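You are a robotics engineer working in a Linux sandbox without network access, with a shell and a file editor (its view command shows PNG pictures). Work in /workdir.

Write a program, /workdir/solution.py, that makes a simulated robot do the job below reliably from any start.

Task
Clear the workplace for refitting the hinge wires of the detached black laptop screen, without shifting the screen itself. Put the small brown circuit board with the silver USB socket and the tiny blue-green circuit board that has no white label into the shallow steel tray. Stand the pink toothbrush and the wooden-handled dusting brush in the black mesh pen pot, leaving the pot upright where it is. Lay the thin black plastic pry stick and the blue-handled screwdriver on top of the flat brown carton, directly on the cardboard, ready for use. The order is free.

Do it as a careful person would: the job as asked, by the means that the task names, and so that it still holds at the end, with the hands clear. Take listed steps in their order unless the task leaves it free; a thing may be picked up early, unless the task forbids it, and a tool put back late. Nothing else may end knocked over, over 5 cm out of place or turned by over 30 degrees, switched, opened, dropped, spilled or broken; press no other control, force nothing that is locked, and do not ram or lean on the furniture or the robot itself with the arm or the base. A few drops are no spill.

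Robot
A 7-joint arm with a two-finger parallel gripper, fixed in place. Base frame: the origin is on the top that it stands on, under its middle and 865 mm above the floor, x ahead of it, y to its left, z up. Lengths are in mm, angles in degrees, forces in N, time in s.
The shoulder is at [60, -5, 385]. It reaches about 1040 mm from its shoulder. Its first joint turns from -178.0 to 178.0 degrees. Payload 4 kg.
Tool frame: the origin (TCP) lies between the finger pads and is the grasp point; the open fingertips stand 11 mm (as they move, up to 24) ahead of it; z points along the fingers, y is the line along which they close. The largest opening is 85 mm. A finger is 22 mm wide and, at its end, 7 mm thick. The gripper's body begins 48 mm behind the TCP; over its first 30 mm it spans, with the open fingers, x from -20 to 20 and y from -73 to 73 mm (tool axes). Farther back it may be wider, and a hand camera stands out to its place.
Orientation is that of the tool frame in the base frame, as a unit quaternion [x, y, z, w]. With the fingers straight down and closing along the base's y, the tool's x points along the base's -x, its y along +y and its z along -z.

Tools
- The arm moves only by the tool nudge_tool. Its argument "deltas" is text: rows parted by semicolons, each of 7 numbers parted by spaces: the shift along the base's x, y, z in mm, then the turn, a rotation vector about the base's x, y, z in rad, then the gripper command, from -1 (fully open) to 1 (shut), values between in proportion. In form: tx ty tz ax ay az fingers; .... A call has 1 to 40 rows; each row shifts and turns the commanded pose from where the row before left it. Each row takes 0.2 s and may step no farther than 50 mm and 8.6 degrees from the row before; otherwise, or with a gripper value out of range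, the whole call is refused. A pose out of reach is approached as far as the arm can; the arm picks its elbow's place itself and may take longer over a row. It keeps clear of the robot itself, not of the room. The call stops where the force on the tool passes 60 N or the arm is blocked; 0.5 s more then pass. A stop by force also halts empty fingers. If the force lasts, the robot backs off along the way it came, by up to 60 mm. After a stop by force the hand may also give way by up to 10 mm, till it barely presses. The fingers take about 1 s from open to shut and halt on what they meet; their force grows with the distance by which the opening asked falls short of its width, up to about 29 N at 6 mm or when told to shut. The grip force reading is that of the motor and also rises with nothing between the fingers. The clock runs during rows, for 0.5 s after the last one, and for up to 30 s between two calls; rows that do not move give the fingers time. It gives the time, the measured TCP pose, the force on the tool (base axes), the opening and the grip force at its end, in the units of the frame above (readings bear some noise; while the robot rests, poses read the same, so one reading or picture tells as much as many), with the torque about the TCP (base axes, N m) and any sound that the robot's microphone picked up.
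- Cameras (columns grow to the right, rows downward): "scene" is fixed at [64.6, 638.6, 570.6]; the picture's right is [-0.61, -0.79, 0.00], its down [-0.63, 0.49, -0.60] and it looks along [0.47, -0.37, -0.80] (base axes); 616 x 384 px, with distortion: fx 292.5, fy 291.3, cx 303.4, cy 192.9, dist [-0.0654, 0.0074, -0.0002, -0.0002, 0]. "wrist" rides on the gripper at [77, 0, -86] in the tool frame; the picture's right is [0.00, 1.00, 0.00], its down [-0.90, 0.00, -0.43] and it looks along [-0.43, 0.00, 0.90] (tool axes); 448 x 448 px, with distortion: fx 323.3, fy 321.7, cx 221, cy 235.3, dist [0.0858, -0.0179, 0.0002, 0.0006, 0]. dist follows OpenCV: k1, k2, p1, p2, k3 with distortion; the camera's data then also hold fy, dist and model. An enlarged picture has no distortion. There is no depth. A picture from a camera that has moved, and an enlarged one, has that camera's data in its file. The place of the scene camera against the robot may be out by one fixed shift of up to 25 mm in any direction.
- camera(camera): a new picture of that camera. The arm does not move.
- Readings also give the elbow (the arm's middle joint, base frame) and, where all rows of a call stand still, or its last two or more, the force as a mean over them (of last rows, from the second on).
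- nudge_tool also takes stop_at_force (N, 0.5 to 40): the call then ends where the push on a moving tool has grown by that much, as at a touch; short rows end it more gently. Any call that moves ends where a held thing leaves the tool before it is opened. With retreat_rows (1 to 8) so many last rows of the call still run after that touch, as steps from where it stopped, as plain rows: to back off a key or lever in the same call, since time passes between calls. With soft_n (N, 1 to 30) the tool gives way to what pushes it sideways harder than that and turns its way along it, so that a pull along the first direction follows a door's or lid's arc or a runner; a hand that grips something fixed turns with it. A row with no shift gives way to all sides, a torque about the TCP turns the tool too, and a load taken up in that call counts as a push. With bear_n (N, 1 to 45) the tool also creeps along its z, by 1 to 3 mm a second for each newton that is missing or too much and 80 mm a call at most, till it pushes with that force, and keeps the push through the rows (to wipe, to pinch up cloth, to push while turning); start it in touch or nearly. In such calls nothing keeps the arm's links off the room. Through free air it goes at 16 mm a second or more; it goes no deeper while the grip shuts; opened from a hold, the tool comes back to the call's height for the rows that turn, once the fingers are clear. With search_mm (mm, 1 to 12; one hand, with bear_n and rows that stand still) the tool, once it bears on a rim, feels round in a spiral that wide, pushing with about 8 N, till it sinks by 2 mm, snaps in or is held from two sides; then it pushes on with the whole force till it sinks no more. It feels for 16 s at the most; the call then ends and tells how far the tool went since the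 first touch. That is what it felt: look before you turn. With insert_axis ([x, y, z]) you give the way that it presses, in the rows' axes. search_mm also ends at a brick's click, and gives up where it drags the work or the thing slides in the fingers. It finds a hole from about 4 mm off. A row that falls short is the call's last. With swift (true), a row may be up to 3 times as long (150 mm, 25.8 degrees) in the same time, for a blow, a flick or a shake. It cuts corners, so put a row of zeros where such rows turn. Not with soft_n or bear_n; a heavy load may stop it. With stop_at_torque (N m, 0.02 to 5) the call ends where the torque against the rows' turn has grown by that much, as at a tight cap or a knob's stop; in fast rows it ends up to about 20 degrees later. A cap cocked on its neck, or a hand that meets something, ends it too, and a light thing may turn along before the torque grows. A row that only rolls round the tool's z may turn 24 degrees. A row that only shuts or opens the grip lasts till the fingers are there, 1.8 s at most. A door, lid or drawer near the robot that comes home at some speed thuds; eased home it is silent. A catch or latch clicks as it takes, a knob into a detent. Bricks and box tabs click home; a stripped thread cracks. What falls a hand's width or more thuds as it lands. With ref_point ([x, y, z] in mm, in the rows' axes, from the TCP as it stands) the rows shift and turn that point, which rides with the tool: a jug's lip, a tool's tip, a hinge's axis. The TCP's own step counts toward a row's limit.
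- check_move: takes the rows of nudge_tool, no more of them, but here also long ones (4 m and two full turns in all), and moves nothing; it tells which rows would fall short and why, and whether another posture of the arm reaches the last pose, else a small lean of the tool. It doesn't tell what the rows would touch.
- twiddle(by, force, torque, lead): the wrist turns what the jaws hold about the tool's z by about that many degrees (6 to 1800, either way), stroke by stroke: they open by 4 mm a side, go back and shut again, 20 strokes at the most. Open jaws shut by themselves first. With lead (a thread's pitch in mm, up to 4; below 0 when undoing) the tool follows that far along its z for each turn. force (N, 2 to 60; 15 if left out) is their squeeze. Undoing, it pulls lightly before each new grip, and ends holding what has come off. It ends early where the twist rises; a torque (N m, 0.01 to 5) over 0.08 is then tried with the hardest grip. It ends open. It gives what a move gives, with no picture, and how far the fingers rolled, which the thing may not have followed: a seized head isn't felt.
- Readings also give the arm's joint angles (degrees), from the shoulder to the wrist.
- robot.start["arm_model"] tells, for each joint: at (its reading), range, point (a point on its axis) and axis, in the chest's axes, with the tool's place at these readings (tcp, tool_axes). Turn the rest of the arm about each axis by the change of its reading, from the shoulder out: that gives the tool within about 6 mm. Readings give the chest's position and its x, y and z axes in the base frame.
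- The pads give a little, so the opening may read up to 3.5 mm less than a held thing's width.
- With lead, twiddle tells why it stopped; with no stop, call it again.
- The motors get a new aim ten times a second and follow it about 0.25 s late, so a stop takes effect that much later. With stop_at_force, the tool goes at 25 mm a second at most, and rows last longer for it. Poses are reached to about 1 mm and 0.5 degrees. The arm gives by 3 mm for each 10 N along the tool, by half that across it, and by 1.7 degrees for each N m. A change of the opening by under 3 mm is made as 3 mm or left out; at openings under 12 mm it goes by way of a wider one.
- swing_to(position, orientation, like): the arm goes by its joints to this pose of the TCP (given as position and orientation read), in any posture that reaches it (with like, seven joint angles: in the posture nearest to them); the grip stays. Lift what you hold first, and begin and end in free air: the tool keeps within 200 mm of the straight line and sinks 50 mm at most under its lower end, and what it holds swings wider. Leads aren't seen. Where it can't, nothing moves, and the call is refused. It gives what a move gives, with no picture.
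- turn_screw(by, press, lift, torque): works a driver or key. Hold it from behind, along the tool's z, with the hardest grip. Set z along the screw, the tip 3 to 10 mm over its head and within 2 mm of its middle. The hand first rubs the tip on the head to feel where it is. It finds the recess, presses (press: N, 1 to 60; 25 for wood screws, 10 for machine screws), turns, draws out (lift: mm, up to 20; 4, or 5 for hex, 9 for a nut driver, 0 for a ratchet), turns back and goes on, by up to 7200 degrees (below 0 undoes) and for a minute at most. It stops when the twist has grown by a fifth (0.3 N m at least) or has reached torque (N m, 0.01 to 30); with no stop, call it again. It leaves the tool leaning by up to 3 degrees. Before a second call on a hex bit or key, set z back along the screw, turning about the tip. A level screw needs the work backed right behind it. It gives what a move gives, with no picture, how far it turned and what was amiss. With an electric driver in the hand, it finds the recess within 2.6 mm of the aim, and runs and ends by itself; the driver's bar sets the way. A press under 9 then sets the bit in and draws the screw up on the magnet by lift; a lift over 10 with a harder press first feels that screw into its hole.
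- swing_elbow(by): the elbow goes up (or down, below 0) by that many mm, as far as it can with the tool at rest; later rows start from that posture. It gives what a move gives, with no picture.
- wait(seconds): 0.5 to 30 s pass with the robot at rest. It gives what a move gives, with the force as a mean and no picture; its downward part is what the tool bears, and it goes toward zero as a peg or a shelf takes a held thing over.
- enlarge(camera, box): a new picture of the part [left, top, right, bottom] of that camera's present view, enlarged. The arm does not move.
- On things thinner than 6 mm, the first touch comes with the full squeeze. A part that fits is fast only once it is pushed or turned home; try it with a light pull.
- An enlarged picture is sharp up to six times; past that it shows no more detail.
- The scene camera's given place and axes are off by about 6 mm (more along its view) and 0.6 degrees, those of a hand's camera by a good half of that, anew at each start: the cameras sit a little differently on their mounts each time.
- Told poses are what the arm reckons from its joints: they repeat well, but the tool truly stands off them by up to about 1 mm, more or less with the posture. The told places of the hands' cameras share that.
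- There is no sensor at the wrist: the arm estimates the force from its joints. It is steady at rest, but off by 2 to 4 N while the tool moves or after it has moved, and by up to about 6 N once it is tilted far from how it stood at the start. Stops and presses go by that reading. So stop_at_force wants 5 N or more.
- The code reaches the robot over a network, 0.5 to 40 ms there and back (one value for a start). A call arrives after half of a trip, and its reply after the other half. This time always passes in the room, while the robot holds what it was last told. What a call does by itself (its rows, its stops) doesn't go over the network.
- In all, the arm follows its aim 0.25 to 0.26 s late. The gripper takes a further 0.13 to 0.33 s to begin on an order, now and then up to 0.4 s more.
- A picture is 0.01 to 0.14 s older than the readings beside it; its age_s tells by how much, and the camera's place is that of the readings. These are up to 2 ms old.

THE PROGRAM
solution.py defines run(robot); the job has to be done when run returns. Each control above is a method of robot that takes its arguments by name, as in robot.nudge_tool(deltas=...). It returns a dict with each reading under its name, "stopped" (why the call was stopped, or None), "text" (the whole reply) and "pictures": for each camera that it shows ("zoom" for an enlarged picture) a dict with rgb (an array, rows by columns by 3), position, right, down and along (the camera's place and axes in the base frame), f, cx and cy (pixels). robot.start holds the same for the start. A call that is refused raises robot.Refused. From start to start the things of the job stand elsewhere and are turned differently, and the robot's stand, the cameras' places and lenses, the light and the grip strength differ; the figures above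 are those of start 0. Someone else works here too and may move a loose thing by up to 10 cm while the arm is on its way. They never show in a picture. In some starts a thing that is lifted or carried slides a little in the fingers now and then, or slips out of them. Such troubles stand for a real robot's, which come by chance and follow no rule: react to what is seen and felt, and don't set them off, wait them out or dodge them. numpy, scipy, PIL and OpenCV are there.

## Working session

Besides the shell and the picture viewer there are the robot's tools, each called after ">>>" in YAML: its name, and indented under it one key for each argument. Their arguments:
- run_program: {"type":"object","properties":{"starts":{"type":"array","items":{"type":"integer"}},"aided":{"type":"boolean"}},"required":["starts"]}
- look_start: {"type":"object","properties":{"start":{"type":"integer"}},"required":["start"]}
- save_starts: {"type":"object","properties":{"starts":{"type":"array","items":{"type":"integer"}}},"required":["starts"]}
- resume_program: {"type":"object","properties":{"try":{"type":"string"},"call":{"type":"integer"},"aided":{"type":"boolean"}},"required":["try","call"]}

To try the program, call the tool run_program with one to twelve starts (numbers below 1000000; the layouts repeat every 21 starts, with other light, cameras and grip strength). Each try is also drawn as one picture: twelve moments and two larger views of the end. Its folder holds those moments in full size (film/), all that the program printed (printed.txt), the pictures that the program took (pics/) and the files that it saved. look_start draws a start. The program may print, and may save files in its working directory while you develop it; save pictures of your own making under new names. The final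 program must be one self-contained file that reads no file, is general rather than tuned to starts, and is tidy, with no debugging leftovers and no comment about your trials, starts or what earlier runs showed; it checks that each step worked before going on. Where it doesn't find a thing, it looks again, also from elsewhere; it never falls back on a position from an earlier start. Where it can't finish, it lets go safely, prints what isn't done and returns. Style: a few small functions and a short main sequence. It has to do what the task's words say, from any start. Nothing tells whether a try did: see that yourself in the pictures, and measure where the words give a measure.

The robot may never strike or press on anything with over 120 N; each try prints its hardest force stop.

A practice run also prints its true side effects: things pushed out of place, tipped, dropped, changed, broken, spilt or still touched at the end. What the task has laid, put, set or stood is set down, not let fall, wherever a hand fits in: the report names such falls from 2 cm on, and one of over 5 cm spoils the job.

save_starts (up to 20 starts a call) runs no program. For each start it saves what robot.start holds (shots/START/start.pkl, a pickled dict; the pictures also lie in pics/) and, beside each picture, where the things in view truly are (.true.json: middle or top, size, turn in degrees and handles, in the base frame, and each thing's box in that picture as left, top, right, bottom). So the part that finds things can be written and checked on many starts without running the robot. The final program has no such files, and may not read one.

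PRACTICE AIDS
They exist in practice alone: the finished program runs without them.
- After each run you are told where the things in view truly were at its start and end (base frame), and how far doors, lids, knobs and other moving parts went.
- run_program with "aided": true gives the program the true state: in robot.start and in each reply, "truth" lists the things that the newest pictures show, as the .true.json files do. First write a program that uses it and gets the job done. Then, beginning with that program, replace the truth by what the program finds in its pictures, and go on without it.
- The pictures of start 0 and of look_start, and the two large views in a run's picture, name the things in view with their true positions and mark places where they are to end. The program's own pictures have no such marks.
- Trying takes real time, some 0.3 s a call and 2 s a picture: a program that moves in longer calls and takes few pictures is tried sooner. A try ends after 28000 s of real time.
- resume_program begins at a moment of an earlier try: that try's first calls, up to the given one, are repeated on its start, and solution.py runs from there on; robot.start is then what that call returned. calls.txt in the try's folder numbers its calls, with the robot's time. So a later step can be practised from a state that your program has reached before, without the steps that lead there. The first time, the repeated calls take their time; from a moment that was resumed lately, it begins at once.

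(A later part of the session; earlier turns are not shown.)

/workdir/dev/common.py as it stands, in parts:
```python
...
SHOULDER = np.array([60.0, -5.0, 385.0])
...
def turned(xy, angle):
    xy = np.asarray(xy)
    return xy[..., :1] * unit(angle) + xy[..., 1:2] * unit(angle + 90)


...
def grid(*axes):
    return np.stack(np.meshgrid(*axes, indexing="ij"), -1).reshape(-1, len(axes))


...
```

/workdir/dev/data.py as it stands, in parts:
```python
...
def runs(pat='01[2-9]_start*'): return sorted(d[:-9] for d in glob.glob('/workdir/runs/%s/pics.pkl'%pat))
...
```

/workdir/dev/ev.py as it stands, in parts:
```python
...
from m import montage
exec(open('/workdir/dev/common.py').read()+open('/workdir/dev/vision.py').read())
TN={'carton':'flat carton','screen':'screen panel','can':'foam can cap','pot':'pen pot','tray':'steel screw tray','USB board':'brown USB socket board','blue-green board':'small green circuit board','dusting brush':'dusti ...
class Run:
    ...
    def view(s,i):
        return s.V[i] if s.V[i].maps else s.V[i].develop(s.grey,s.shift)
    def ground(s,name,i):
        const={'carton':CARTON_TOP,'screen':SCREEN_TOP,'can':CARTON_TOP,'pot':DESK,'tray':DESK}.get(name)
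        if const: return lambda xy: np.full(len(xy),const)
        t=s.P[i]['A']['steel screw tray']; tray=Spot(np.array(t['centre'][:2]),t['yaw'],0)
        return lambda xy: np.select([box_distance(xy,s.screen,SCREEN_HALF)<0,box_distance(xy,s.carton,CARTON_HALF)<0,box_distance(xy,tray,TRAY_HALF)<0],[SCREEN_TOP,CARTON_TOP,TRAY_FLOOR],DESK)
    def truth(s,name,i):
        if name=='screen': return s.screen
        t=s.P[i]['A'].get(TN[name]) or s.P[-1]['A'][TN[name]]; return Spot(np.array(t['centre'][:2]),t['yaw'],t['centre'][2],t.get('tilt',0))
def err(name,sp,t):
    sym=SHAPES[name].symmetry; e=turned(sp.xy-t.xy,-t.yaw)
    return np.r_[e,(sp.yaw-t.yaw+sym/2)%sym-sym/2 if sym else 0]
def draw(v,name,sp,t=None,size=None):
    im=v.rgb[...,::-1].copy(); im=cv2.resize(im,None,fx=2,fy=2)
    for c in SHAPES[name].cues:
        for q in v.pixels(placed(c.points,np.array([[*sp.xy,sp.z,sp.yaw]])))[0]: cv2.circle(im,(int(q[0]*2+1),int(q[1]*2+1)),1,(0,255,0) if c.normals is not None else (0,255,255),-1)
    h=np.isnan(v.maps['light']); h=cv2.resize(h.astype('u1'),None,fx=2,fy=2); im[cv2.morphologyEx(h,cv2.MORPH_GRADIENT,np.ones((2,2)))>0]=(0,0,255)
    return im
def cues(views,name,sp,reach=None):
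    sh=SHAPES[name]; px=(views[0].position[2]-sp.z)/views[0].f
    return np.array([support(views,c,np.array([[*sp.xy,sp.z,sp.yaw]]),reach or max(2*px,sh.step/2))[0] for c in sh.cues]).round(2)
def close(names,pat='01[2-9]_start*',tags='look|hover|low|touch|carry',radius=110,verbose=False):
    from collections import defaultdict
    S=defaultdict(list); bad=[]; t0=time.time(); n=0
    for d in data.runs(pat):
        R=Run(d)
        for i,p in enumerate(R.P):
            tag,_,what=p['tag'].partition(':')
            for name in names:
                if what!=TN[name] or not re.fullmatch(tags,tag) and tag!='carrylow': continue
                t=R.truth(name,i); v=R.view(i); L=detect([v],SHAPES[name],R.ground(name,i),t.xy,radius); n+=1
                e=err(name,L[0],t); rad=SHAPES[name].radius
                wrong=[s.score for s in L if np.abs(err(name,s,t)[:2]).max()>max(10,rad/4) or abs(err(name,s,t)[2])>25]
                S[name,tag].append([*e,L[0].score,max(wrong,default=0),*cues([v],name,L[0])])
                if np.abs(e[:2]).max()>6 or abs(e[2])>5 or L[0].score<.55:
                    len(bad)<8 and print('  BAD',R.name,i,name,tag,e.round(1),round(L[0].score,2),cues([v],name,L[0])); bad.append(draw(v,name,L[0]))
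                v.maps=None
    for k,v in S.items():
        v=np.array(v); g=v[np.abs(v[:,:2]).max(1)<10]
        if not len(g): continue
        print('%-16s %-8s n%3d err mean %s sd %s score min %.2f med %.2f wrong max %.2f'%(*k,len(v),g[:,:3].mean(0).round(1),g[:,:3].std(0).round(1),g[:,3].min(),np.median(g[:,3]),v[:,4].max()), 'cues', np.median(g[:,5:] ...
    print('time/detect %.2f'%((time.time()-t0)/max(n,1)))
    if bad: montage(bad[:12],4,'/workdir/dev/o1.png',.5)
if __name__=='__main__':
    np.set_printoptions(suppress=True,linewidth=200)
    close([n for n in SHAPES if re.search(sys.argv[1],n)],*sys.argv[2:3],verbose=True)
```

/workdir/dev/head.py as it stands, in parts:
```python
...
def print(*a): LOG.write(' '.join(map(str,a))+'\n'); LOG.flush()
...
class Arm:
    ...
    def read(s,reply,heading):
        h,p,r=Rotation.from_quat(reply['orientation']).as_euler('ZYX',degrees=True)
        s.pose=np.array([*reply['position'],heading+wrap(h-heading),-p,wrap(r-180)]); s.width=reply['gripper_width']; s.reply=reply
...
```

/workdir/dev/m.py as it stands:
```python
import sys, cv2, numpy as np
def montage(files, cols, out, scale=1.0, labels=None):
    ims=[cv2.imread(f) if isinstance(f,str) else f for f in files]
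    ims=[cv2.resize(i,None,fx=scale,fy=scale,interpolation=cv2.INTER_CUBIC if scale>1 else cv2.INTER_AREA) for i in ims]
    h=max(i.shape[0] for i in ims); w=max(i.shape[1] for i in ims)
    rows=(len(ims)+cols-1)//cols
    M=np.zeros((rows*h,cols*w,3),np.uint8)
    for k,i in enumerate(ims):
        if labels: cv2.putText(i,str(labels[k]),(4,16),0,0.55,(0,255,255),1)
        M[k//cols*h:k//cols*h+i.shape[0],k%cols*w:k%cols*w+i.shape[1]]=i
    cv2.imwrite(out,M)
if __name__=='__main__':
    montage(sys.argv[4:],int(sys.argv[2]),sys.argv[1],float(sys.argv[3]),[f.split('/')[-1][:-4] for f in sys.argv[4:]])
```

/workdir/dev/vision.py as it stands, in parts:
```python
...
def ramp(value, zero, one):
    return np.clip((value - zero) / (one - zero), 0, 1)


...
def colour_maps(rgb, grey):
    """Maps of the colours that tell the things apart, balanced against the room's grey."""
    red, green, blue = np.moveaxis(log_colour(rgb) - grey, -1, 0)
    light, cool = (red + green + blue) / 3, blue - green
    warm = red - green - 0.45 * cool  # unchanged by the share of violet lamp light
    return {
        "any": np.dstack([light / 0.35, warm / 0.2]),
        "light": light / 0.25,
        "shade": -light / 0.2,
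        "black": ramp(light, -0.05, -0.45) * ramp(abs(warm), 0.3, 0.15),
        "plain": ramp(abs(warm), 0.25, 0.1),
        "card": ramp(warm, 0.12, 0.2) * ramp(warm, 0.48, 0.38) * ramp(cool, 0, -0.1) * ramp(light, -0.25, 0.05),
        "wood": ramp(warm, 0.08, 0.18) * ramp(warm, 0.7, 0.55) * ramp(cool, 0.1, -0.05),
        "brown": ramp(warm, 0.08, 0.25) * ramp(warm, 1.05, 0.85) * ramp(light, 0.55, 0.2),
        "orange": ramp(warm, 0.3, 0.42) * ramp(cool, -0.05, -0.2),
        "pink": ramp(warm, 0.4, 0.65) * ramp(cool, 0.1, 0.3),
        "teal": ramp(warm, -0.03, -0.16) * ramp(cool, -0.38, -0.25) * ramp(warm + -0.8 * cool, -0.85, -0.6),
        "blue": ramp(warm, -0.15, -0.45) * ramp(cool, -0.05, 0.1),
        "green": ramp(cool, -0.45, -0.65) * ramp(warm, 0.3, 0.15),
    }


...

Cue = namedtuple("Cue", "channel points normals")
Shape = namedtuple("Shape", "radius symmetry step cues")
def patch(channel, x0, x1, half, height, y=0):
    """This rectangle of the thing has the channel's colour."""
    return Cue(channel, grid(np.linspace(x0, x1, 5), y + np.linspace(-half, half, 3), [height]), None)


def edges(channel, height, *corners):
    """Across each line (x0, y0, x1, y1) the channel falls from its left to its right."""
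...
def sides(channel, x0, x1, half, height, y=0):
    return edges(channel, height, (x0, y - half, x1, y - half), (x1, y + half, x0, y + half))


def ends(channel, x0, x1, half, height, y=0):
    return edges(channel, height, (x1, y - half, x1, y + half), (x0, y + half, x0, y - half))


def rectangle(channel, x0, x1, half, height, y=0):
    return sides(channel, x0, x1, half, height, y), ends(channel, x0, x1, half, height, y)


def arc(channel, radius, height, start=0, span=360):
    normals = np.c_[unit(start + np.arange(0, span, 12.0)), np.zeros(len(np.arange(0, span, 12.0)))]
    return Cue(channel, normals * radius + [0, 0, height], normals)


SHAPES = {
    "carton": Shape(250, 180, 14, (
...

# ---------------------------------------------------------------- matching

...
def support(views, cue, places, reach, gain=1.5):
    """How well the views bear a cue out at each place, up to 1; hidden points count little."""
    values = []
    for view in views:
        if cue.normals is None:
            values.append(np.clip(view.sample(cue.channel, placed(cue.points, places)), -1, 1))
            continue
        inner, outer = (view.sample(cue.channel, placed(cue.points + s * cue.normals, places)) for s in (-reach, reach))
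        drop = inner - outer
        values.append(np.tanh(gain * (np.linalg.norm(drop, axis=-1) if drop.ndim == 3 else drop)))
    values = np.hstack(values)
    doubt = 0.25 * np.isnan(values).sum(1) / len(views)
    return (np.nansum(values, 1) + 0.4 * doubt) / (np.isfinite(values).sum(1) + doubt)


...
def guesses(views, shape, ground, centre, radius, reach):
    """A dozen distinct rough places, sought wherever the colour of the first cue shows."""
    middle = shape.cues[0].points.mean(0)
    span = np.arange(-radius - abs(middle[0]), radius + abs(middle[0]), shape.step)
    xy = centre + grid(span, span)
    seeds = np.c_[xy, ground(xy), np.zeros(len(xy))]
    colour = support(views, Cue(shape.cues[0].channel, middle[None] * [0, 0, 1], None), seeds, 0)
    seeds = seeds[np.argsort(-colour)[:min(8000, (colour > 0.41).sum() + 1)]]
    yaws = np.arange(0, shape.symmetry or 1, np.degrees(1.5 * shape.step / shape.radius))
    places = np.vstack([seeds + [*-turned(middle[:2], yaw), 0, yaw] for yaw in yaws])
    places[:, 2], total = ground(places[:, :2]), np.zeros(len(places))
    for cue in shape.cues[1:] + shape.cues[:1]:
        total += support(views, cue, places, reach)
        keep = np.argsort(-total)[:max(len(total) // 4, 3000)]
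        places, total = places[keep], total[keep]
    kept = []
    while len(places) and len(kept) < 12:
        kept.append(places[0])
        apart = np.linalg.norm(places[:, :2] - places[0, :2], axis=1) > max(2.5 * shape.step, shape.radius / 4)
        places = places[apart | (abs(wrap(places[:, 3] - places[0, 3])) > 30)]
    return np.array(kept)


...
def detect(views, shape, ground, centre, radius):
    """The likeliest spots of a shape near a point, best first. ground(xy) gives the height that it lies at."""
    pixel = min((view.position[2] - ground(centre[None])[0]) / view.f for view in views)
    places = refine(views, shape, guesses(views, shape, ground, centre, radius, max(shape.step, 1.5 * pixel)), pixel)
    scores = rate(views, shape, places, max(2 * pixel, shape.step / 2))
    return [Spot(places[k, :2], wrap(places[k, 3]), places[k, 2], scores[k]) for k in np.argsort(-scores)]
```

View /workdir/dev/o1.png

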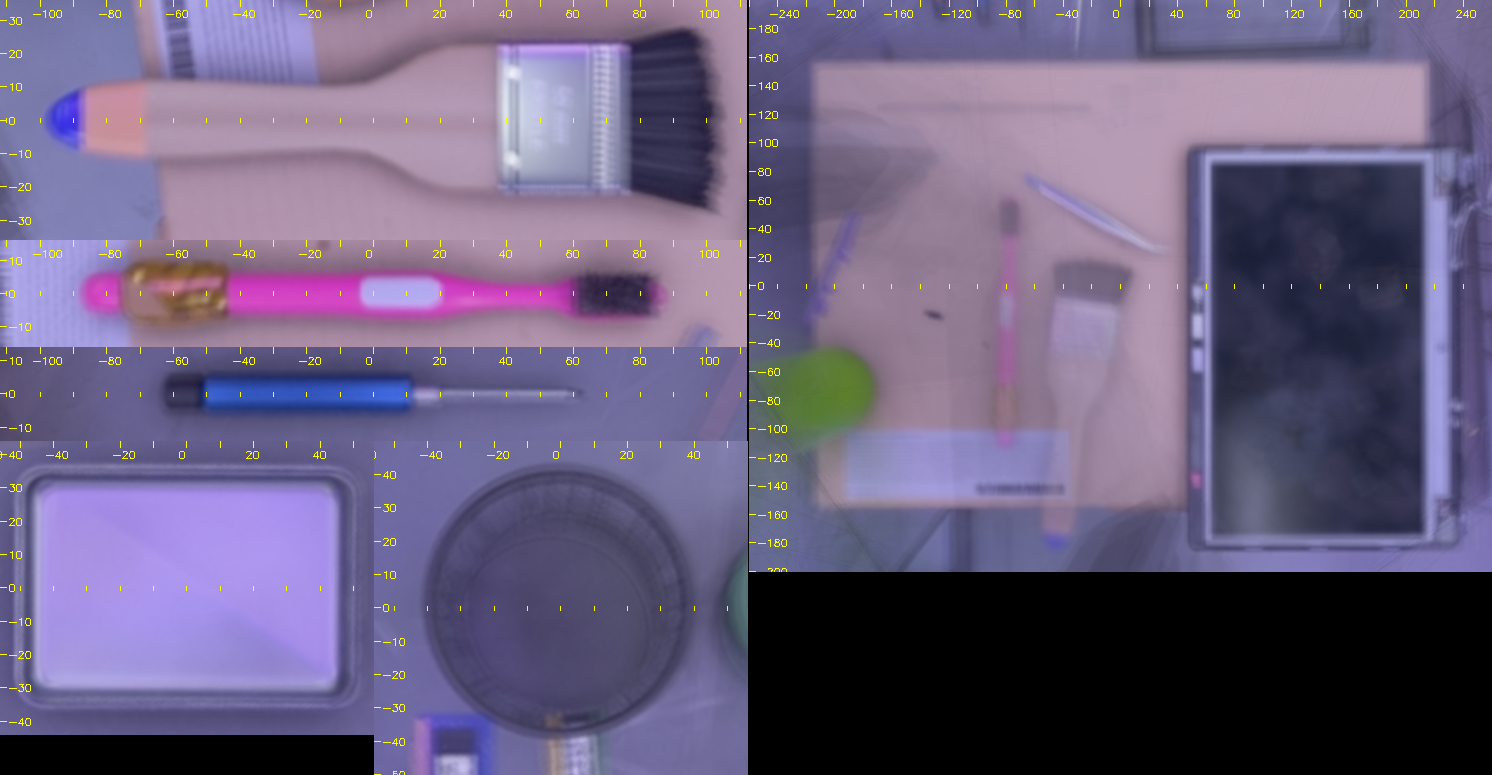

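```bash
cd /workdir; python3 - <<'E'
s=open('dev/vision.py').read()
s=s.replace('''Cue = namedtuple("Cue", "channel points normals")''','''Cue = namedtuple("Cue", "channel points normals reach", defaults=[None, 0])''')
s=s.replace("[height]), None)","[height]))")
s=s.replace('''        "black":''','''        "streak": ramp(cv2.morphologyEx(light, cv2.MORPH_BLACKHAT, np.ones((21, 21))), 0.05, 0.25),
        "black":''')
a=s.index('SHAPES = {'); b=s.index('# ---------------------------------------------------------------- matching')
s=s[:a]+'''def broad(cue, reach):
    """The same cue, but comparing points farther from the edge."""
    return cue._replace(reach=reach)


SHAPES = {
    "carton": Shape(250, 180, 14, (
        patch("card", -170, 170, 120, 0), *rectangle("card", -216.5, 216.5, 156.5, 0))),
    "screen": Shape(150, 180, 6, (
        patch("black", -55, 55, 100, 0), *rectangle("shade", -74, 74, 130, 0))),
    "can": Shape(30, 0, 5, (
        Cue("green", grid([-18, 18], [-18, 18], np.linspace(20, 240, 6))), arc("green", 30, 243))),
    "pot": Shape(40, 0, 3, (
        arc("shade", 40.5, 98), broad(arc("shade", 42, 96), 5), broad(arc("shade", 42, 50), 14))),
    "tray": Shape(55, 180, 3, (
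        patch("light", -38, 38, 24, 4), *rectangle("light", -46, 46, 31, 5), *rectangle("any", -50, 50, 35, 13))),
    "USB board": Shape(18, 360, 2.5, (
        patch("brown", 1, 14, 11, 1), patch("brown", -11, 0, 3.5, 1, 8), patch("plain", -14, -4.5, 4.5, 7, -5.5),
        *rectangle("any", -13.5, 16.5, 14, 1), *rectangle("any", -16.3, -2.3, 6.8, 7, -5.5))),
    "blue-green board": Shape(16, 180, 2.5, (
        patch("teal", -12, 12, 4.5, 1), *rectangle("teal", -15, 15, 6.8, 1), *rectangle("any", -15, 15, 6.8, 1))),
    "dusting brush": Shape(80, 360, 4, (
        patch("black", 81, 97, 18, 9), patch("plain", 42, 72, 18, 13), patch("wood", -60, 30, 5, 12),
        patch("orange", -83, -71, 5, 11), sides("any", 38, 77, 22.7, 10), *rectangle("shade", 77, 102, 25, 10),
        sides("any", -85, -10, 10.5, 7))),
    "toothbrush": Shape(70, 360, 3, (
        patch("pink", -40, -7, 3, 10), patch("pink", 26, 56, 1, 9), patch("orange", -70, -48, 4, 12),
        sides("pink", -40, 22, 6.3, 6), sides("pink", 32, 58, 3.5, 7), ends("any", -87, 87, 4, 6),
        ends("pink", -43, 61, 2.5, 10))),
    "pry stick": Shape(70, 180, 2.5, (
        patch("streak", -60, 60, 0.5, 4), patch("plain", -60, 60, 1, 4),
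        *(broad(edges("shade", 3, line), 3) for x in (-66, -22, 22) for line in ((x, -3, x + 44, -3), (x + 44, 3, x, 3))),
        broad(ends("shade", -73, 73, 1, 2), 6))),
    "screwdriver": Shape(50, 360, 3, (
        patch("blue", -45, 6, 3, 9), *rectangle("blue", -50, 11.5, 5.5, 8), sides("shade", -61, -51, 5.5, 6),
        sides("any", 22, 56, 1.5, 6))),
}


'''+s[b:]
s=s.replace("for s in (-reach, reach))","for s in (-reach, reach))").replace("    values = []\n    for view in views:","    values, reach = [], max(reach, cue.reach)\n    for view in views:")
s=s.replace('''    colour = support(views, Cue(shape.cues[0].channel, middle[None] * [0, 0, 1], None), seeds, 0)
    seeds = seeds[np.argsort(-colour)[:min(8000, (colour > 0.41).sum() + 1)]]
''','''    if shape.symmetry:
        colour = support(views, Cue(shape.cues[0].channel, middle[None] * [0, 0, 1]), seeds, 0)
        seeds = seeds[np.argsort(-colour)[:min(12000, (colour > 0.41).sum() + 1)]]
''')
s=s.replace("ramp(warm + -0.8 * cool","ramp(warm - 0.8 * cool")
open('dev/vision.py','w').write(s)
s=open('dev/ev.py').read()
s=s.replace("return s.screen\n","return s.screen._replace(xy=s.carton.xy+turned([137,-43.5],s.carton.yaw))\n").replace("tags='look|hover|low|touch|carry'","tags='look|hover|low'").replace("not re.fullmatch(tags,tag) and tag!='carrylow'","not re.fullmatch(tags,tag) or name=='carton'")
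s=s.replace("if __name__","""def survey(names,pat='01[2-9]_start*'):
    from collections import defaultdict
    S=defaultdict(list); bad=[]; T=defaultdict(float); runs=data.runs(pat)
    for d in runs:
        R=Run(d); I=[i for i,p in enumerate(R.P) if p['tag']=='survey'][:5]; V=[R.view(i) for i in I]
        for name in names:
            t0=time.time(); t=R.truth(name,I[-1]); g=R.ground(name,I[-1])
            if name in('carton','screen','can','pot'): L=[(s,V) for s in detect(V,SHAPES[name],g,SHOULDER[:2]+[400,220],700)]
            else: L=sorted([(s,[v]) for v in V for s in detect([v],SHAPES[name],g,v.position[:2],380)],key=lambda x:-x[0].score)
            T[name]+=time.time()-t0
            ok=[np.abs(err(name,s,t)[:2]).max()<15 for s,v in L]; far=[(s,v) for s,v in L if np.linalg.norm(s.xy-t.xy)>SHAPES[name].radius*.8]
            good=[x for x,o in zip(L,ok) if o]; e=err(name,good[0][0],t) if good else np.zeros(3)
            S[name].append([*e,good[0][0].score if good else 0,far[0][0].score if far else 0])
            if not ok[0] or far and far[0][0].score>L[0][0].score-.08:
                s,v=far[0] if ok[0] else L[0]
                len(bad)<10 and print('  BAD',R.name,name,'true %.2f'%S[name][-1][3],cues(good[0][1],name,good[0][0]) if good else '','false %.2f'%s.score,cues(v,name,s),turned(s.xy-R.carton.xy,-R.carton.yaw).round())
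                bad.append(draw(min(v,key=lambda v:np.linalg.norm(v.position[:2]-s.xy)),name,s))
    for k,v in S.items():
        v=np.array(v); print('%-16s err mean %s sd %s true min %.2f med %.2f  false max %.2f med %.2f  time %.1f'%(k,v[:,:3].mean(0).round(1),v[:,:3].std(0).round(1),v[:,3].min(),np.median(v[:,3]),v[:,4].max(),np.median(v[:,4]),T[k]/len(runs)))
    if bad: montage(bad[:12],4,'/workdir/dev/o2.png',.5)
if __name__""").replace("    close([n for n in SHAPES if re.search(sys.argv[1],n)],*sys.argv[2:3],verbose=True)","    names=[n for n in SHAPES if re.search(sys.argv[2],n)]\n    close(names,*sys.argv[3:4],verbose='v' in sys.argv[1]) if 'c' in sys.argv[1] else survey(names,*sys.argv[3:4])")
open('dev/ev.py','w').write(s)
E
(python3 dev/ev.py c . > /tmp/c.txt 2>&1 &  python3 dev/ev.py s . > /tmp/s.txt 2>&1; wait); cut -c1-170 /tmp/c.txt; cut -c1-200 /tmp/s.txt
```

```text
Still running in the background as job /tmp/bash_jobs.1000/abdc06686e27 (pid 3093).
```

```bash
cd /workdir; ls; ls dev; cat /tmp/bash_jobs.1000/abdc06686e27/rc 2>/dev/null; cat /tmp/c.txt; cat /tmp/s.txt
```

```text
dev
pics
runs
shots
solution.py
start0
a.py
aided_main.py
avg.py
base.py
cal.py
cols.py
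common.py
crops.py
data.py
ev.py
exp.py
head.py
m.py
o1.png
o2.png
show.py
vision.py
  BAD 24 50 pot look [-0.8  1.6  0. ] 0.51 [0.75 0.59 0.36]
  BAD 25 50 pot look [-1.2  0.9  0. ] 0.5 [0.74 0.61 0.36]
  BAD 26 43 pot look [-1.3  0.1  0. ] 0.52 [0.71 0.64 0.39]
  BAD 27 52 pot look [-0.  -0.3  0. ] 0.52 [0.7  0.65 0.37]
  BAD 27 69 pry stick look [-69.8  39.9   0.1] 0.63 [0.95 0.96 0.52 1.   0.57 1.   0.52 0.86 0.36]
  BAD 28 45 pry stick look [ -0.4 -94.1   0.4] 0.82 [1.   1.   0.76 1.   0.82 1.   0.8  1.   0.66]
  BAD 29 43 pot look [-0.3 -0.8  0. ] 0.51 [0.7  0.64 0.37]
  BAD 30 49 pry stick look [-118.5   39.7   88.8] 0.68 [1.   0.79 0.92 0.99 0.81 0.93 0.91 0.98 0.31]
can              look     n 12 err mean [0.5 0.2 0. ] sd [0.7 2.6 0. ] score min 0.62 med 0.70 wrong max 0.33 cues 
tray             look     n 53 err mean [-0.4 -0.  -0. ] sd [0.7 1.1 0.5] score min 0.76 med 0.87 wrong max 0.52 cues 
USB board        look     n 12 err mean [0.1 0.2 0.2] sd [0.5 0.4 0.5] score min 0.89 med 0.90 wrong max 0.73 cues 
USB board        hover    n 12 err mean [ 0.1  0.1 -0.3] sd [0.6 0.6 0.8] score min 0.84 med 0.90 wrong max 0.77 cues 
USB board        low      n 12 err mean [ 0.1  0.1 -0.3] sd [0.9 0.7 1.5] score min 0.76 med 0.89 wrong max 0.78 cues 
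blue-green board look     n 17 err mean [-0.3 -0.2 -0. ] sd [0.7 0.5 0.7] score min 0.74 med 0.91 wrong max 0.62 cues 
blue-green board hover    n 17 err mean [-0.1 -0.2  0.1] sd [0.8 0.4 0.8] score min 0.80 med 0.87 wrong max 0.64 cues 
blue-green board low      n 17 err mean [ 0.  -0.2  0.1] sd [0.8 0.5 0.4] score min 0.72 med 0.84 wrong max 0.63 cues 
pot              look     n 47 err mean [-0.8  1.1  0. ] sd [1. 1. 0.] score min 0.50 med 0.61 wrong max 0.54 cues 
dusting brush    look     n 12 err mean [ 0.   0.6 -0.1] sd [1.3 0.6 0.2] score min 0.87 med 0.96 wrong max 0.55 cues 
dusting brush    hover    n 12 err mean [ 2.8  0.7 -0.1] sd [2.2 0.4 0.3] score min 0.64 med 0.76 wrong max 0.59 cues 
dusting brush    low      n 12 err mean [ 3.2  0.6 -0.1] sd [2.3 0.3 0.5] score min 0.64 med 0.75 wrong max 0.60 cues 
toothbrush       look     n 12 err mean [-0.7 -0.1 -0.5] sd [0.6 0.8 0.3] score min 0.74 med 0.87 wrong max 0.44 cues 
toothbrush       hover    n 12 err mean [-0.1 -0.2 -0.4] sd [1.5 0.7 0.4] score min 0.69 med 0.84 wrong max 0.47 cues 
toothbrush       low      n 12 err mean [-0.2 -0.1 -0.4] sd [1.6 0.6 0.3] score min 0.69 med 0.82 wrong max 0.45 cues 
pry stick        look     n 25 err mean [-2.5  0.7 -0. ] sd [1.8 0.9 0.3] score min 0.99 med 1.00 wrong max 0.90 cues 
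pry stick        hover    n 10 err mean [-1.7  1.7 -0. ] sd [2.2 0.7 0.3] score min 1.00 med 1.00 wrong max 0.88 cues 
pry stick        low      n 10 err mean [-2.7  1.8 -0. ] sd [2.7 0.4 0.3] score min 0.99 med 1.00 wrong max 0.85 cues 
screwdriver      look     n 23 err mean [-0.9 -0.1 -0.2] sd [1.1 1.  0.3] score min 0.74 med 0.89 wrong max 0.56 cues 
screwdriver      hover    n 10 err mean [-1.4 -0.2 -0.1] sd [2.  0.7 0.2] score min 0.74 med 0.75 wrong max 0.64 cues 
screwdriver      low      n 10 err mean [-3.1 -0.3 -0.1] sd [1.9 1.1 0.4] score min 0.71 med 0.73 wrong max 0.65 cues 
time/detect 0.18
```

```bash
cd /workdir; cat dev/common.py; cat dev/vision.py
```

```text
"""Clears the workplace round a detached laptop screen.

Lengths are in mm and angles in degrees, in the robot's base frame. A pose is
[x, y, z, heading, pitch, roll]: the heading is the side on which the hand's camera stands,
the pitch swings the fingers from straight down towards that side.
"""
from collections import namedtuple

import cv2
import numpy as np
from scipy.spatial.transform import Rotation

DESK, TRAY_FLOOR, CARTON_TOP, SCREEN_TOP = -125.0, -121.0, -70.0, -64.0
CARTON_HALF, SCREEN_HALF, TRAY_HALF = (216.5, 156.5), (97.5, 140.5), (47.0, 32.0)
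POT_RADIUS, POT_RIM, POT_FLOOR = 40.0, -26.0, -121.0
CAN_RADIUS, CAN_TOP = 30.0, 175.0
SHOULDER = np.array([60.0, -5.0, 385.0])
CAMERA, CAMERA_AXIS, CAMERA_TILT = np.array([77.0, 0.0, -86.0]), np.array([-0.43, 0.0, 0.9]), 25.5

Spot = namedtuple("Spot", "xy yaw z score", defaults=[1.0])


class Trouble(Exception):
    """A step did not work."""


# ---------------------------------------------------------------- geometry

def wrap(angle):
    return (angle + 180) % 360 - 180


def unit(angle):
    return np.stack([np.cos(np.radians(angle)), np.sin(np.radians(angle))], -1)


def turned(xy, angle):
    xy = np.asarray(xy)
    return xy[..., :1] * unit(angle) + xy[..., 1:2] * unit(angle + 90)


def azimuth(point):
    return np.degrees(np.arctan2(point[..., 1] - SHOULDER[1], point[..., 0] - SHOULDER[0]))


def grid(*axes):
    return np.stack(np.meshgrid(*axes, indexing="ij"), -1).reshape(-1, len(axes))


def box_distance(xy, spot, half):
    """How far the points lie outside a rectangle (below 0: inside)."""
    beyond = np.abs(turned(xy - spot.xy, -spot.yaw)) - half
    return np.linalg.norm(np.maximum(beyond, 0), axis=-1) + np.minimum(beyond.max(-1), 0)


def rotation(pose):
    return Rotation.from_euler("ZYX", pose[..., 3:] * [1, -1, 1] + [0, 0, 180], degrees=True)


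def fingertip(opening):
    """How far the fingertips stand ahead of the TCP."""
    return float(np.interp(opening, [0, 20, 30, 42, 55, 70, 85], [24, 23.9, 23.3, 22, 19.9, 17, 12]))


# ---------------------------------------------------------------- pictures

def ramp(value, zero, one):
    return np.clip((value - zero) / (one - zero), 0, 1)


def log_colour(rgb):
    return np.log(cv2.GaussianBlur(rgb.astype(np.float32), (0, 0), 0.7) + 10)


def colour_maps(rgb, grey):
    """Maps of the colours that tell the things apart, balanced against the room's grey."""
    red, green, blue = np.moveaxis(log_colour(rgb) - grey, -1, 0)
    light, cool = (red + green + blue) / 3, blue - green
    warm = red - green - 0.45 * cool  # unchanged by the share of violet lamp light
    return {
        "any": np.dstack([light / 0.35, warm / 0.2]),
        "light": light / 0.25,
        "shade": -light / 0.2,
        "streak": ramp(cv2.morphologyEx(light, cv2.MORPH_BLACKHAT, np.ones((21, 21))), 0.05, 0.25),
        "black": ramp(light, -0.05, -0.45) * ramp(abs(warm), 0.3, 0.15),
        "plain": ramp(abs(warm), 0.25, 0.1),
        "card": ramp(warm, 0.12, 0.2) * ramp(warm, 0.48, 0.38) * ramp(cool, 0, -0.1) * ramp(light, -0.25, 0.05),
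        "wood": ramp(warm, 0.08, 0.18) * ramp(warm, 0.7, 0.55) * ramp(cool, 0.1, -0.05),
        "brown": ramp(warm, 0.08, 0.25) * ramp(warm, 1.05, 0.85) * ramp(light, 0.55, 0.2),
        "orange": ramp(warm, 0.3, 0.42) * ramp(cool, -0.05, -0.2),
        "pink": ramp(warm, 0.4, 0.65) * ramp(cool, 0.1, 0.3),
        "teal": ramp(warm, -0.03, -0.16) * ramp(cool, -0.38, -0.25) * ramp(warm - 0.8 * cool, -0.85, -0.6),
        "blue": ramp(warm, -0.15, -0.45) * ramp(cool, -0.05, 0.1),
        "green": ramp(cool, -0.45, -0.65) * ramp(warm, 0.3, 0.15),
    }


class View:
    """A picture of the hand's camera; what the fingers hide reads as NaN."""

    def __init__(self, picture, pose, opening):
        self.rgb, self.pose, self.opening = picture["rgb"], pose, opening
        self.axes = np.array([picture["right"], picture["down"], picture["along"]])
        self.position, self.f = np.array(picture["position"]), picture["f"]
        self.centre = np.array([picture["cx"], picture["cy"]])
        self.shift, self.maps = np.zeros(3), None

    def pixels(self, points):
        local = (points - self.position) @ self.axes.T - self.shift
        return (self.centre + self.f * local[..., :2] / np.maximum(local[..., 2:], 1)).astype(np.float32)

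    def tool_pixels(self, points):
        return self.pixels(self.pose[:3] + rotation(self.pose).apply(points))

    def develop(self, grey, shift):
        self.shift = shift
        hidden = np.zeros(self.rgb.shape[:2], np.uint8)
        inner, tip = self.opening / 2 - 1, fingertip(self.opening) + 1
        pad = np.r_[grid([-12, 12], [inner, inner + 9], [tip, tip - 40]), grid([-9, 9], [inner + 18], [tip - 2])]
        links = np.r_[grid([-14, 14], [inner, inner + 24], [tip - 30]), grid([-20, 20], [8, 80], [-55])]
        for part in (pad, links):
            for side in (1, -1):
                hull = cv2.convexHull(self.tool_pixels(part * [1, side, 1]))
                cv2.fillConvexPoly(hidden, hull.round().astype(np.int32), 1)
        self.maps = colour_maps(self.rgb, grey)
        for image in self.maps.values():
            image[hidden > 0] = np.nan
        return self

    def sample(self, channel, points):
        """The channel's values at an (n, m, 3) array of points."""
        pixels = self.pixels(points)
        return np.concatenate([cv2.remap(self.maps[channel], pixels[k:k + 30000], None, cv2.INTER_LINEAR,
                                         borderValue=(np.nan,) * 4) for k in range(0, len(pixels), 30000)])


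def camera_shift(opened, shut):
    """The camera's error on its mount, from where the shut fingertips appear."""
    change = log_colour(opened.rgb) - log_colour(shut.rgb)
    change = np.minimum(np.abs(change - np.median(change[:200], axis=(0, 1))).sum(-1), 0.8)
    tip = shut.pose[:3] + rotation(shut.pose).apply([9.3, 0, 23.1])
    expected = shut.pixels(tip)
    left, top = expected.round().astype(int) - 60
    pattern = np.zeros((21, 49), np.float32)
    pattern[10, 9:40], pattern[11:, 9:40] = 0.5, 1
    fit = cv2.matchTemplate(change[top:top + 120, left:left + 120], pattern, cv2.TM_CCOEFF_NORMED)
    _, score, _, corner = cv2.minMaxLoc(fit)
    seen = np.add(corner, [left + 24, top + 10])
    depth = (tip - shut.position) @ shut.axes[2]
    return np.append((expected - seen) * depth / shut.f, 0) if score > 0.8 else None


# ---------------------------------------------------------------- what the things look like

Cue = namedtuple("Cue", "channel points normals reach", defaults=[None, 0])
Shape = namedtuple("Shape", "radius symmetry step cues")


def patch(channel, x0, x1, half, height, y=0):
    """This rectangle of the thing has the channel's colour."""
    return Cue(channel, grid(np.linspace(x0, x1, 5), y + np.linspace(-half, half, 3), [height]))


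def edges(channel, height, *corners):
    """Across each line (x0, y0, x1, y1) the channel falls from its left to its right."""
    points, normals = [], []
    for x0, y0, x1, y1 in corners:
        length = np.hypot(x1 - x0, y1 - y0)
        count = int(np.clip(length / 4, 4, 14))
        points += [(x0 + (x1 - x0) * s, y0 + (y1 - y0) * s, height) for s in (np.arange(count) + 0.5) / count]
        normals += [((y1 - y0) / length, (x0 - x1) / length, 0)] * count
    return Cue(channel, np.array(points), np.array(normals))


def sides(channel, x0, x1, half, height, y=0):
    return edges(channel, height, (x0, y - half, x1, y - half), (x1, y + half, x0, y + half))


def ends(channel, x0, x1, half, height, y=0):
    return edges(channel, height, (x1, y - half, x1, y + half), (x0, y + half, x0, y - half))


def rectangle(channel, x0, x1, half, height, y=0):
    return sides(channel, x0, x1, half, height, y), ends(channel, x0, x1, half, height, y)


def arc(channel, radius, height, start=0, span=360):
    normals = np.c_[unit(start + np.arange(0, span, 12.0)), np.zeros(len(np.arange(0, span, 12.0)))]
    return Cue(channel, normals * radius + [0, 0, height], normals)


def broad(cue, reach):
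    """The same cue, but comparing points farther from the edge."""
    return cue._replace(reach=reach)


SHAPES = {
    "carton": Shape(250, 180, 14, (
        patch("card", -170, 170, 120, 0), *rectangle("card", -216.5, 216.5, 156.5, 0))),
    "screen": Shape(150, 180, 6, (
        patch("black", -55, 55, 100, 0), *rectangle("shade", -74, 74, 130, 0))),
    "can": Shape(30, 0, 5, (
        Cue("green", grid([-18, 18], [-18, 18], np.linspace(20, 240, 6))), arc("green", 30, 243))),
    "pot": Shape(40, 0, 3, (
        arc("shade", 40.5, 98), broad(arc("shade", 42, 96), 5), broad(arc("shade", 42, 50), 14))),
    "tray": Shape(55, 180, 3, (
        patch("light", -38, 38, 24, 4), *rectangle("light", -46, 46, 31, 5), *rectangle("any", -50, 50, 35, 13))),
    "USB board": Shape(18, 360, 2.5, (
        patch("brown", 1, 14, 11, 1), patch("brown", -11, 0, 3.5, 1, 8), patch("plain", -14, -4.5, 4.5, 7, -5.5),
        *rectangle("any", -13.5, 16.5, 14, 1), *rectangle("any", -16.3, -2.3, 6.8, 7, -5.5))),
    "blue-green board": Shape(16, 180, 2.5, (
        patch("teal", -12, 12, 4.5, 1), *rectangle("teal", -15, 15, 6.8, 1), *rectangle("any", -15, 15, 6.8, 1))),
    "dusting brush": Shape(80, 360, 4, (
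        patch("black", 81, 97, 18, 9), patch("plain", 42, 72, 18, 13), patch("wood", -60, 30, 5, 12),
        patch("orange", -83, -71, 5, 11), sides("any", 38, 77, 22.7, 10), *rectangle("shade", 77, 102, 25, 10),
        sides("any", -85, -10, 10.5, 7))),
    "toothbrush": Shape(70, 360, 3, (
        patch("pink", -40, -7, 3, 10), patch("pink", 26, 56, 1, 9), patch("orange", -70, -48, 4, 12),
        sides("pink", -40, 22, 6.3, 6), sides("pink", 32, 58, 3.5, 7), ends("any", -87, 87, 4, 6),
        ends("pink", -43, 61, 2.5, 10))),
    "pry stick": Shape(70, 180, 2.5, (
        patch("streak", -60, 60, 0.5, 4), patch("plain", -60, 60, 1, 4),
        *(broad(edges("shade", 3, line), 3) for x in (-66, -22, 22) for line in ((x, -3, x + 44, -3), (x + 44, 3, x, 3))),
        broad(ends("shade", -73, 73, 1, 2), 6))),
    "screwdriver": Shape(50, 360, 3, (
        patch("blue", -45, 6, 3, 9), *rectangle("blue", -50, 11.5, 5.5, 8), sides("shade", -61, -51, 5.5, 6),
        sides("any", 22, 56, 1.5, 6))),
}


# ---------------------------------------------------------------- matching

def placed(points, places):
    """A thing's points at each of the places (x, y, z, yaw)."""
    xy = places[:, None, :2] + turned(points[:, :2], places[:, None, 3])
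    return np.dstack([xy, places[:, None, 2] + points[:, 2]])


def support(views, cue, places, reach, gain=1.5):
    """How well the views bear a cue out at each place, up to 1; hidden points count little."""
    values, reach = [], max(reach, cue.reach)
    for view in views:
        if cue.normals is None:
            values.append(np.clip(view.sample(cue.channel, placed(cue.points, places)), -1, 1))
            continue
        inner, outer = (view.sample(cue.channel, placed(cue.points + s * cue.normals, places)) for s in (-reach, reach))
        drop = inner - outer
        values.append(np.tanh(gain * (np.linalg.norm(drop, axis=-1) if drop.ndim == 3 else drop)))
    values = np.hstack(values)
    doubt = 0.25 * np.isnan(values).sum(1) / len(views)
    return (np.nansum(values, 1) + 0.4 * doubt) / (np.isfinite(values).sum(1) + doubt)


def rate(views, shape, places, reach, gain=1.5):
    values = np.array([support(views, cue, places, reach, gain) for cue in shape.cues])
    return 0.7 * values.mean(0) + 0.3 * values.min(0)


def guesses(views, shape, ground, centre, radius, reach):
    """A dozen distinct rough places, sought wherever the colour of the first cue shows."""
    middle = shape.cues[0].points.mean(0)
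    span = np.arange(-radius - abs(middle[0]), radius + abs(middle[0]), shape.step)
    xy = centre + grid(span, span)
    seeds = np.c_[xy, ground(xy), np.zeros(len(xy))]
    if shape.symmetry:
        colour = support(views, Cue(shape.cues[0].channel, middle[None] * [0, 0, 1]), seeds, 0)
        seeds = seeds[np.argsort(-colour)[:min(12000, (colour > 0.41).sum() + 1)]]
    yaws = np.arange(0, shape.symmetry or 1, np.degrees(1.5 * shape.step / shape.radius))
    places = np.vstack([seeds + [*-turned(middle[:2], yaw), 0, yaw] for yaw in yaws])
    places[:, 2], total = ground(places[:, :2]), np.zeros(len(places))
    for cue in shape.cues[1:] + shape.cues[:1]:
        total += support(views, cue, places, reach)
        keep = np.argsort(-total)[:max(len(total) // 4, 3000)]
        places, total = places[keep], total[keep]
    kept = []
    while len(places) and len(kept) < 12:
        kept.append(places[0])
        apart = np.linalg.norm(places[:, :2] - places[0, :2], axis=1) > max(2.5 * shape.step, shape.radius / 4)
        places = places[apart | (abs(wrap(places[:, 3] - places[0, 3])) > 30)]
    return np.array(kept)


def refine(views, shape, places, pixel):
    """Climbs from each place to where the shape's edges are sharpest."""
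    moves = grid([0, -1, 1], [0, -1, 1], [0], [0, -1, 1] if shape.symmetry else [0]) * [1, 1, 0, 80 / shape.radius]
    for step in shape.step * np.repeat([1, 0.5, 0.25, 0.1], 3):
        tries = places[:, None] + step * moves
        tries[..., :2] = places[:, None, :2] + turned(step * moves[:, :2], places[:, None, 3])
        scores = rate(views, shape, tries.reshape(-1, 4), max(step, 1.2 * pixel), 0.5).reshape(len(places), -1)
        places = tries[np.arange(len(places)), scores.argmax(1)]
    return places


def detect(views, shape, ground, centre, radius):
    """The likeliest spots of a shape near a point, best first. ground(xy) gives the height that it lies at."""
    pixel = min((view.position[2] - ground(centre[None])[0]) / view.f for view in views)
    places = refine(views, shape, guesses(views, shape, ground, centre, radius, max(shape.step, 1.5 * pixel)), pixel)
    scores = rate(views, shape, places, max(2 * pixel, shape.step / 2))
    return [Spot(places[k, :2], wrap(places[k, 3]), places[k, 2], scores[k]) for k in np.argsort(-scores)]
```

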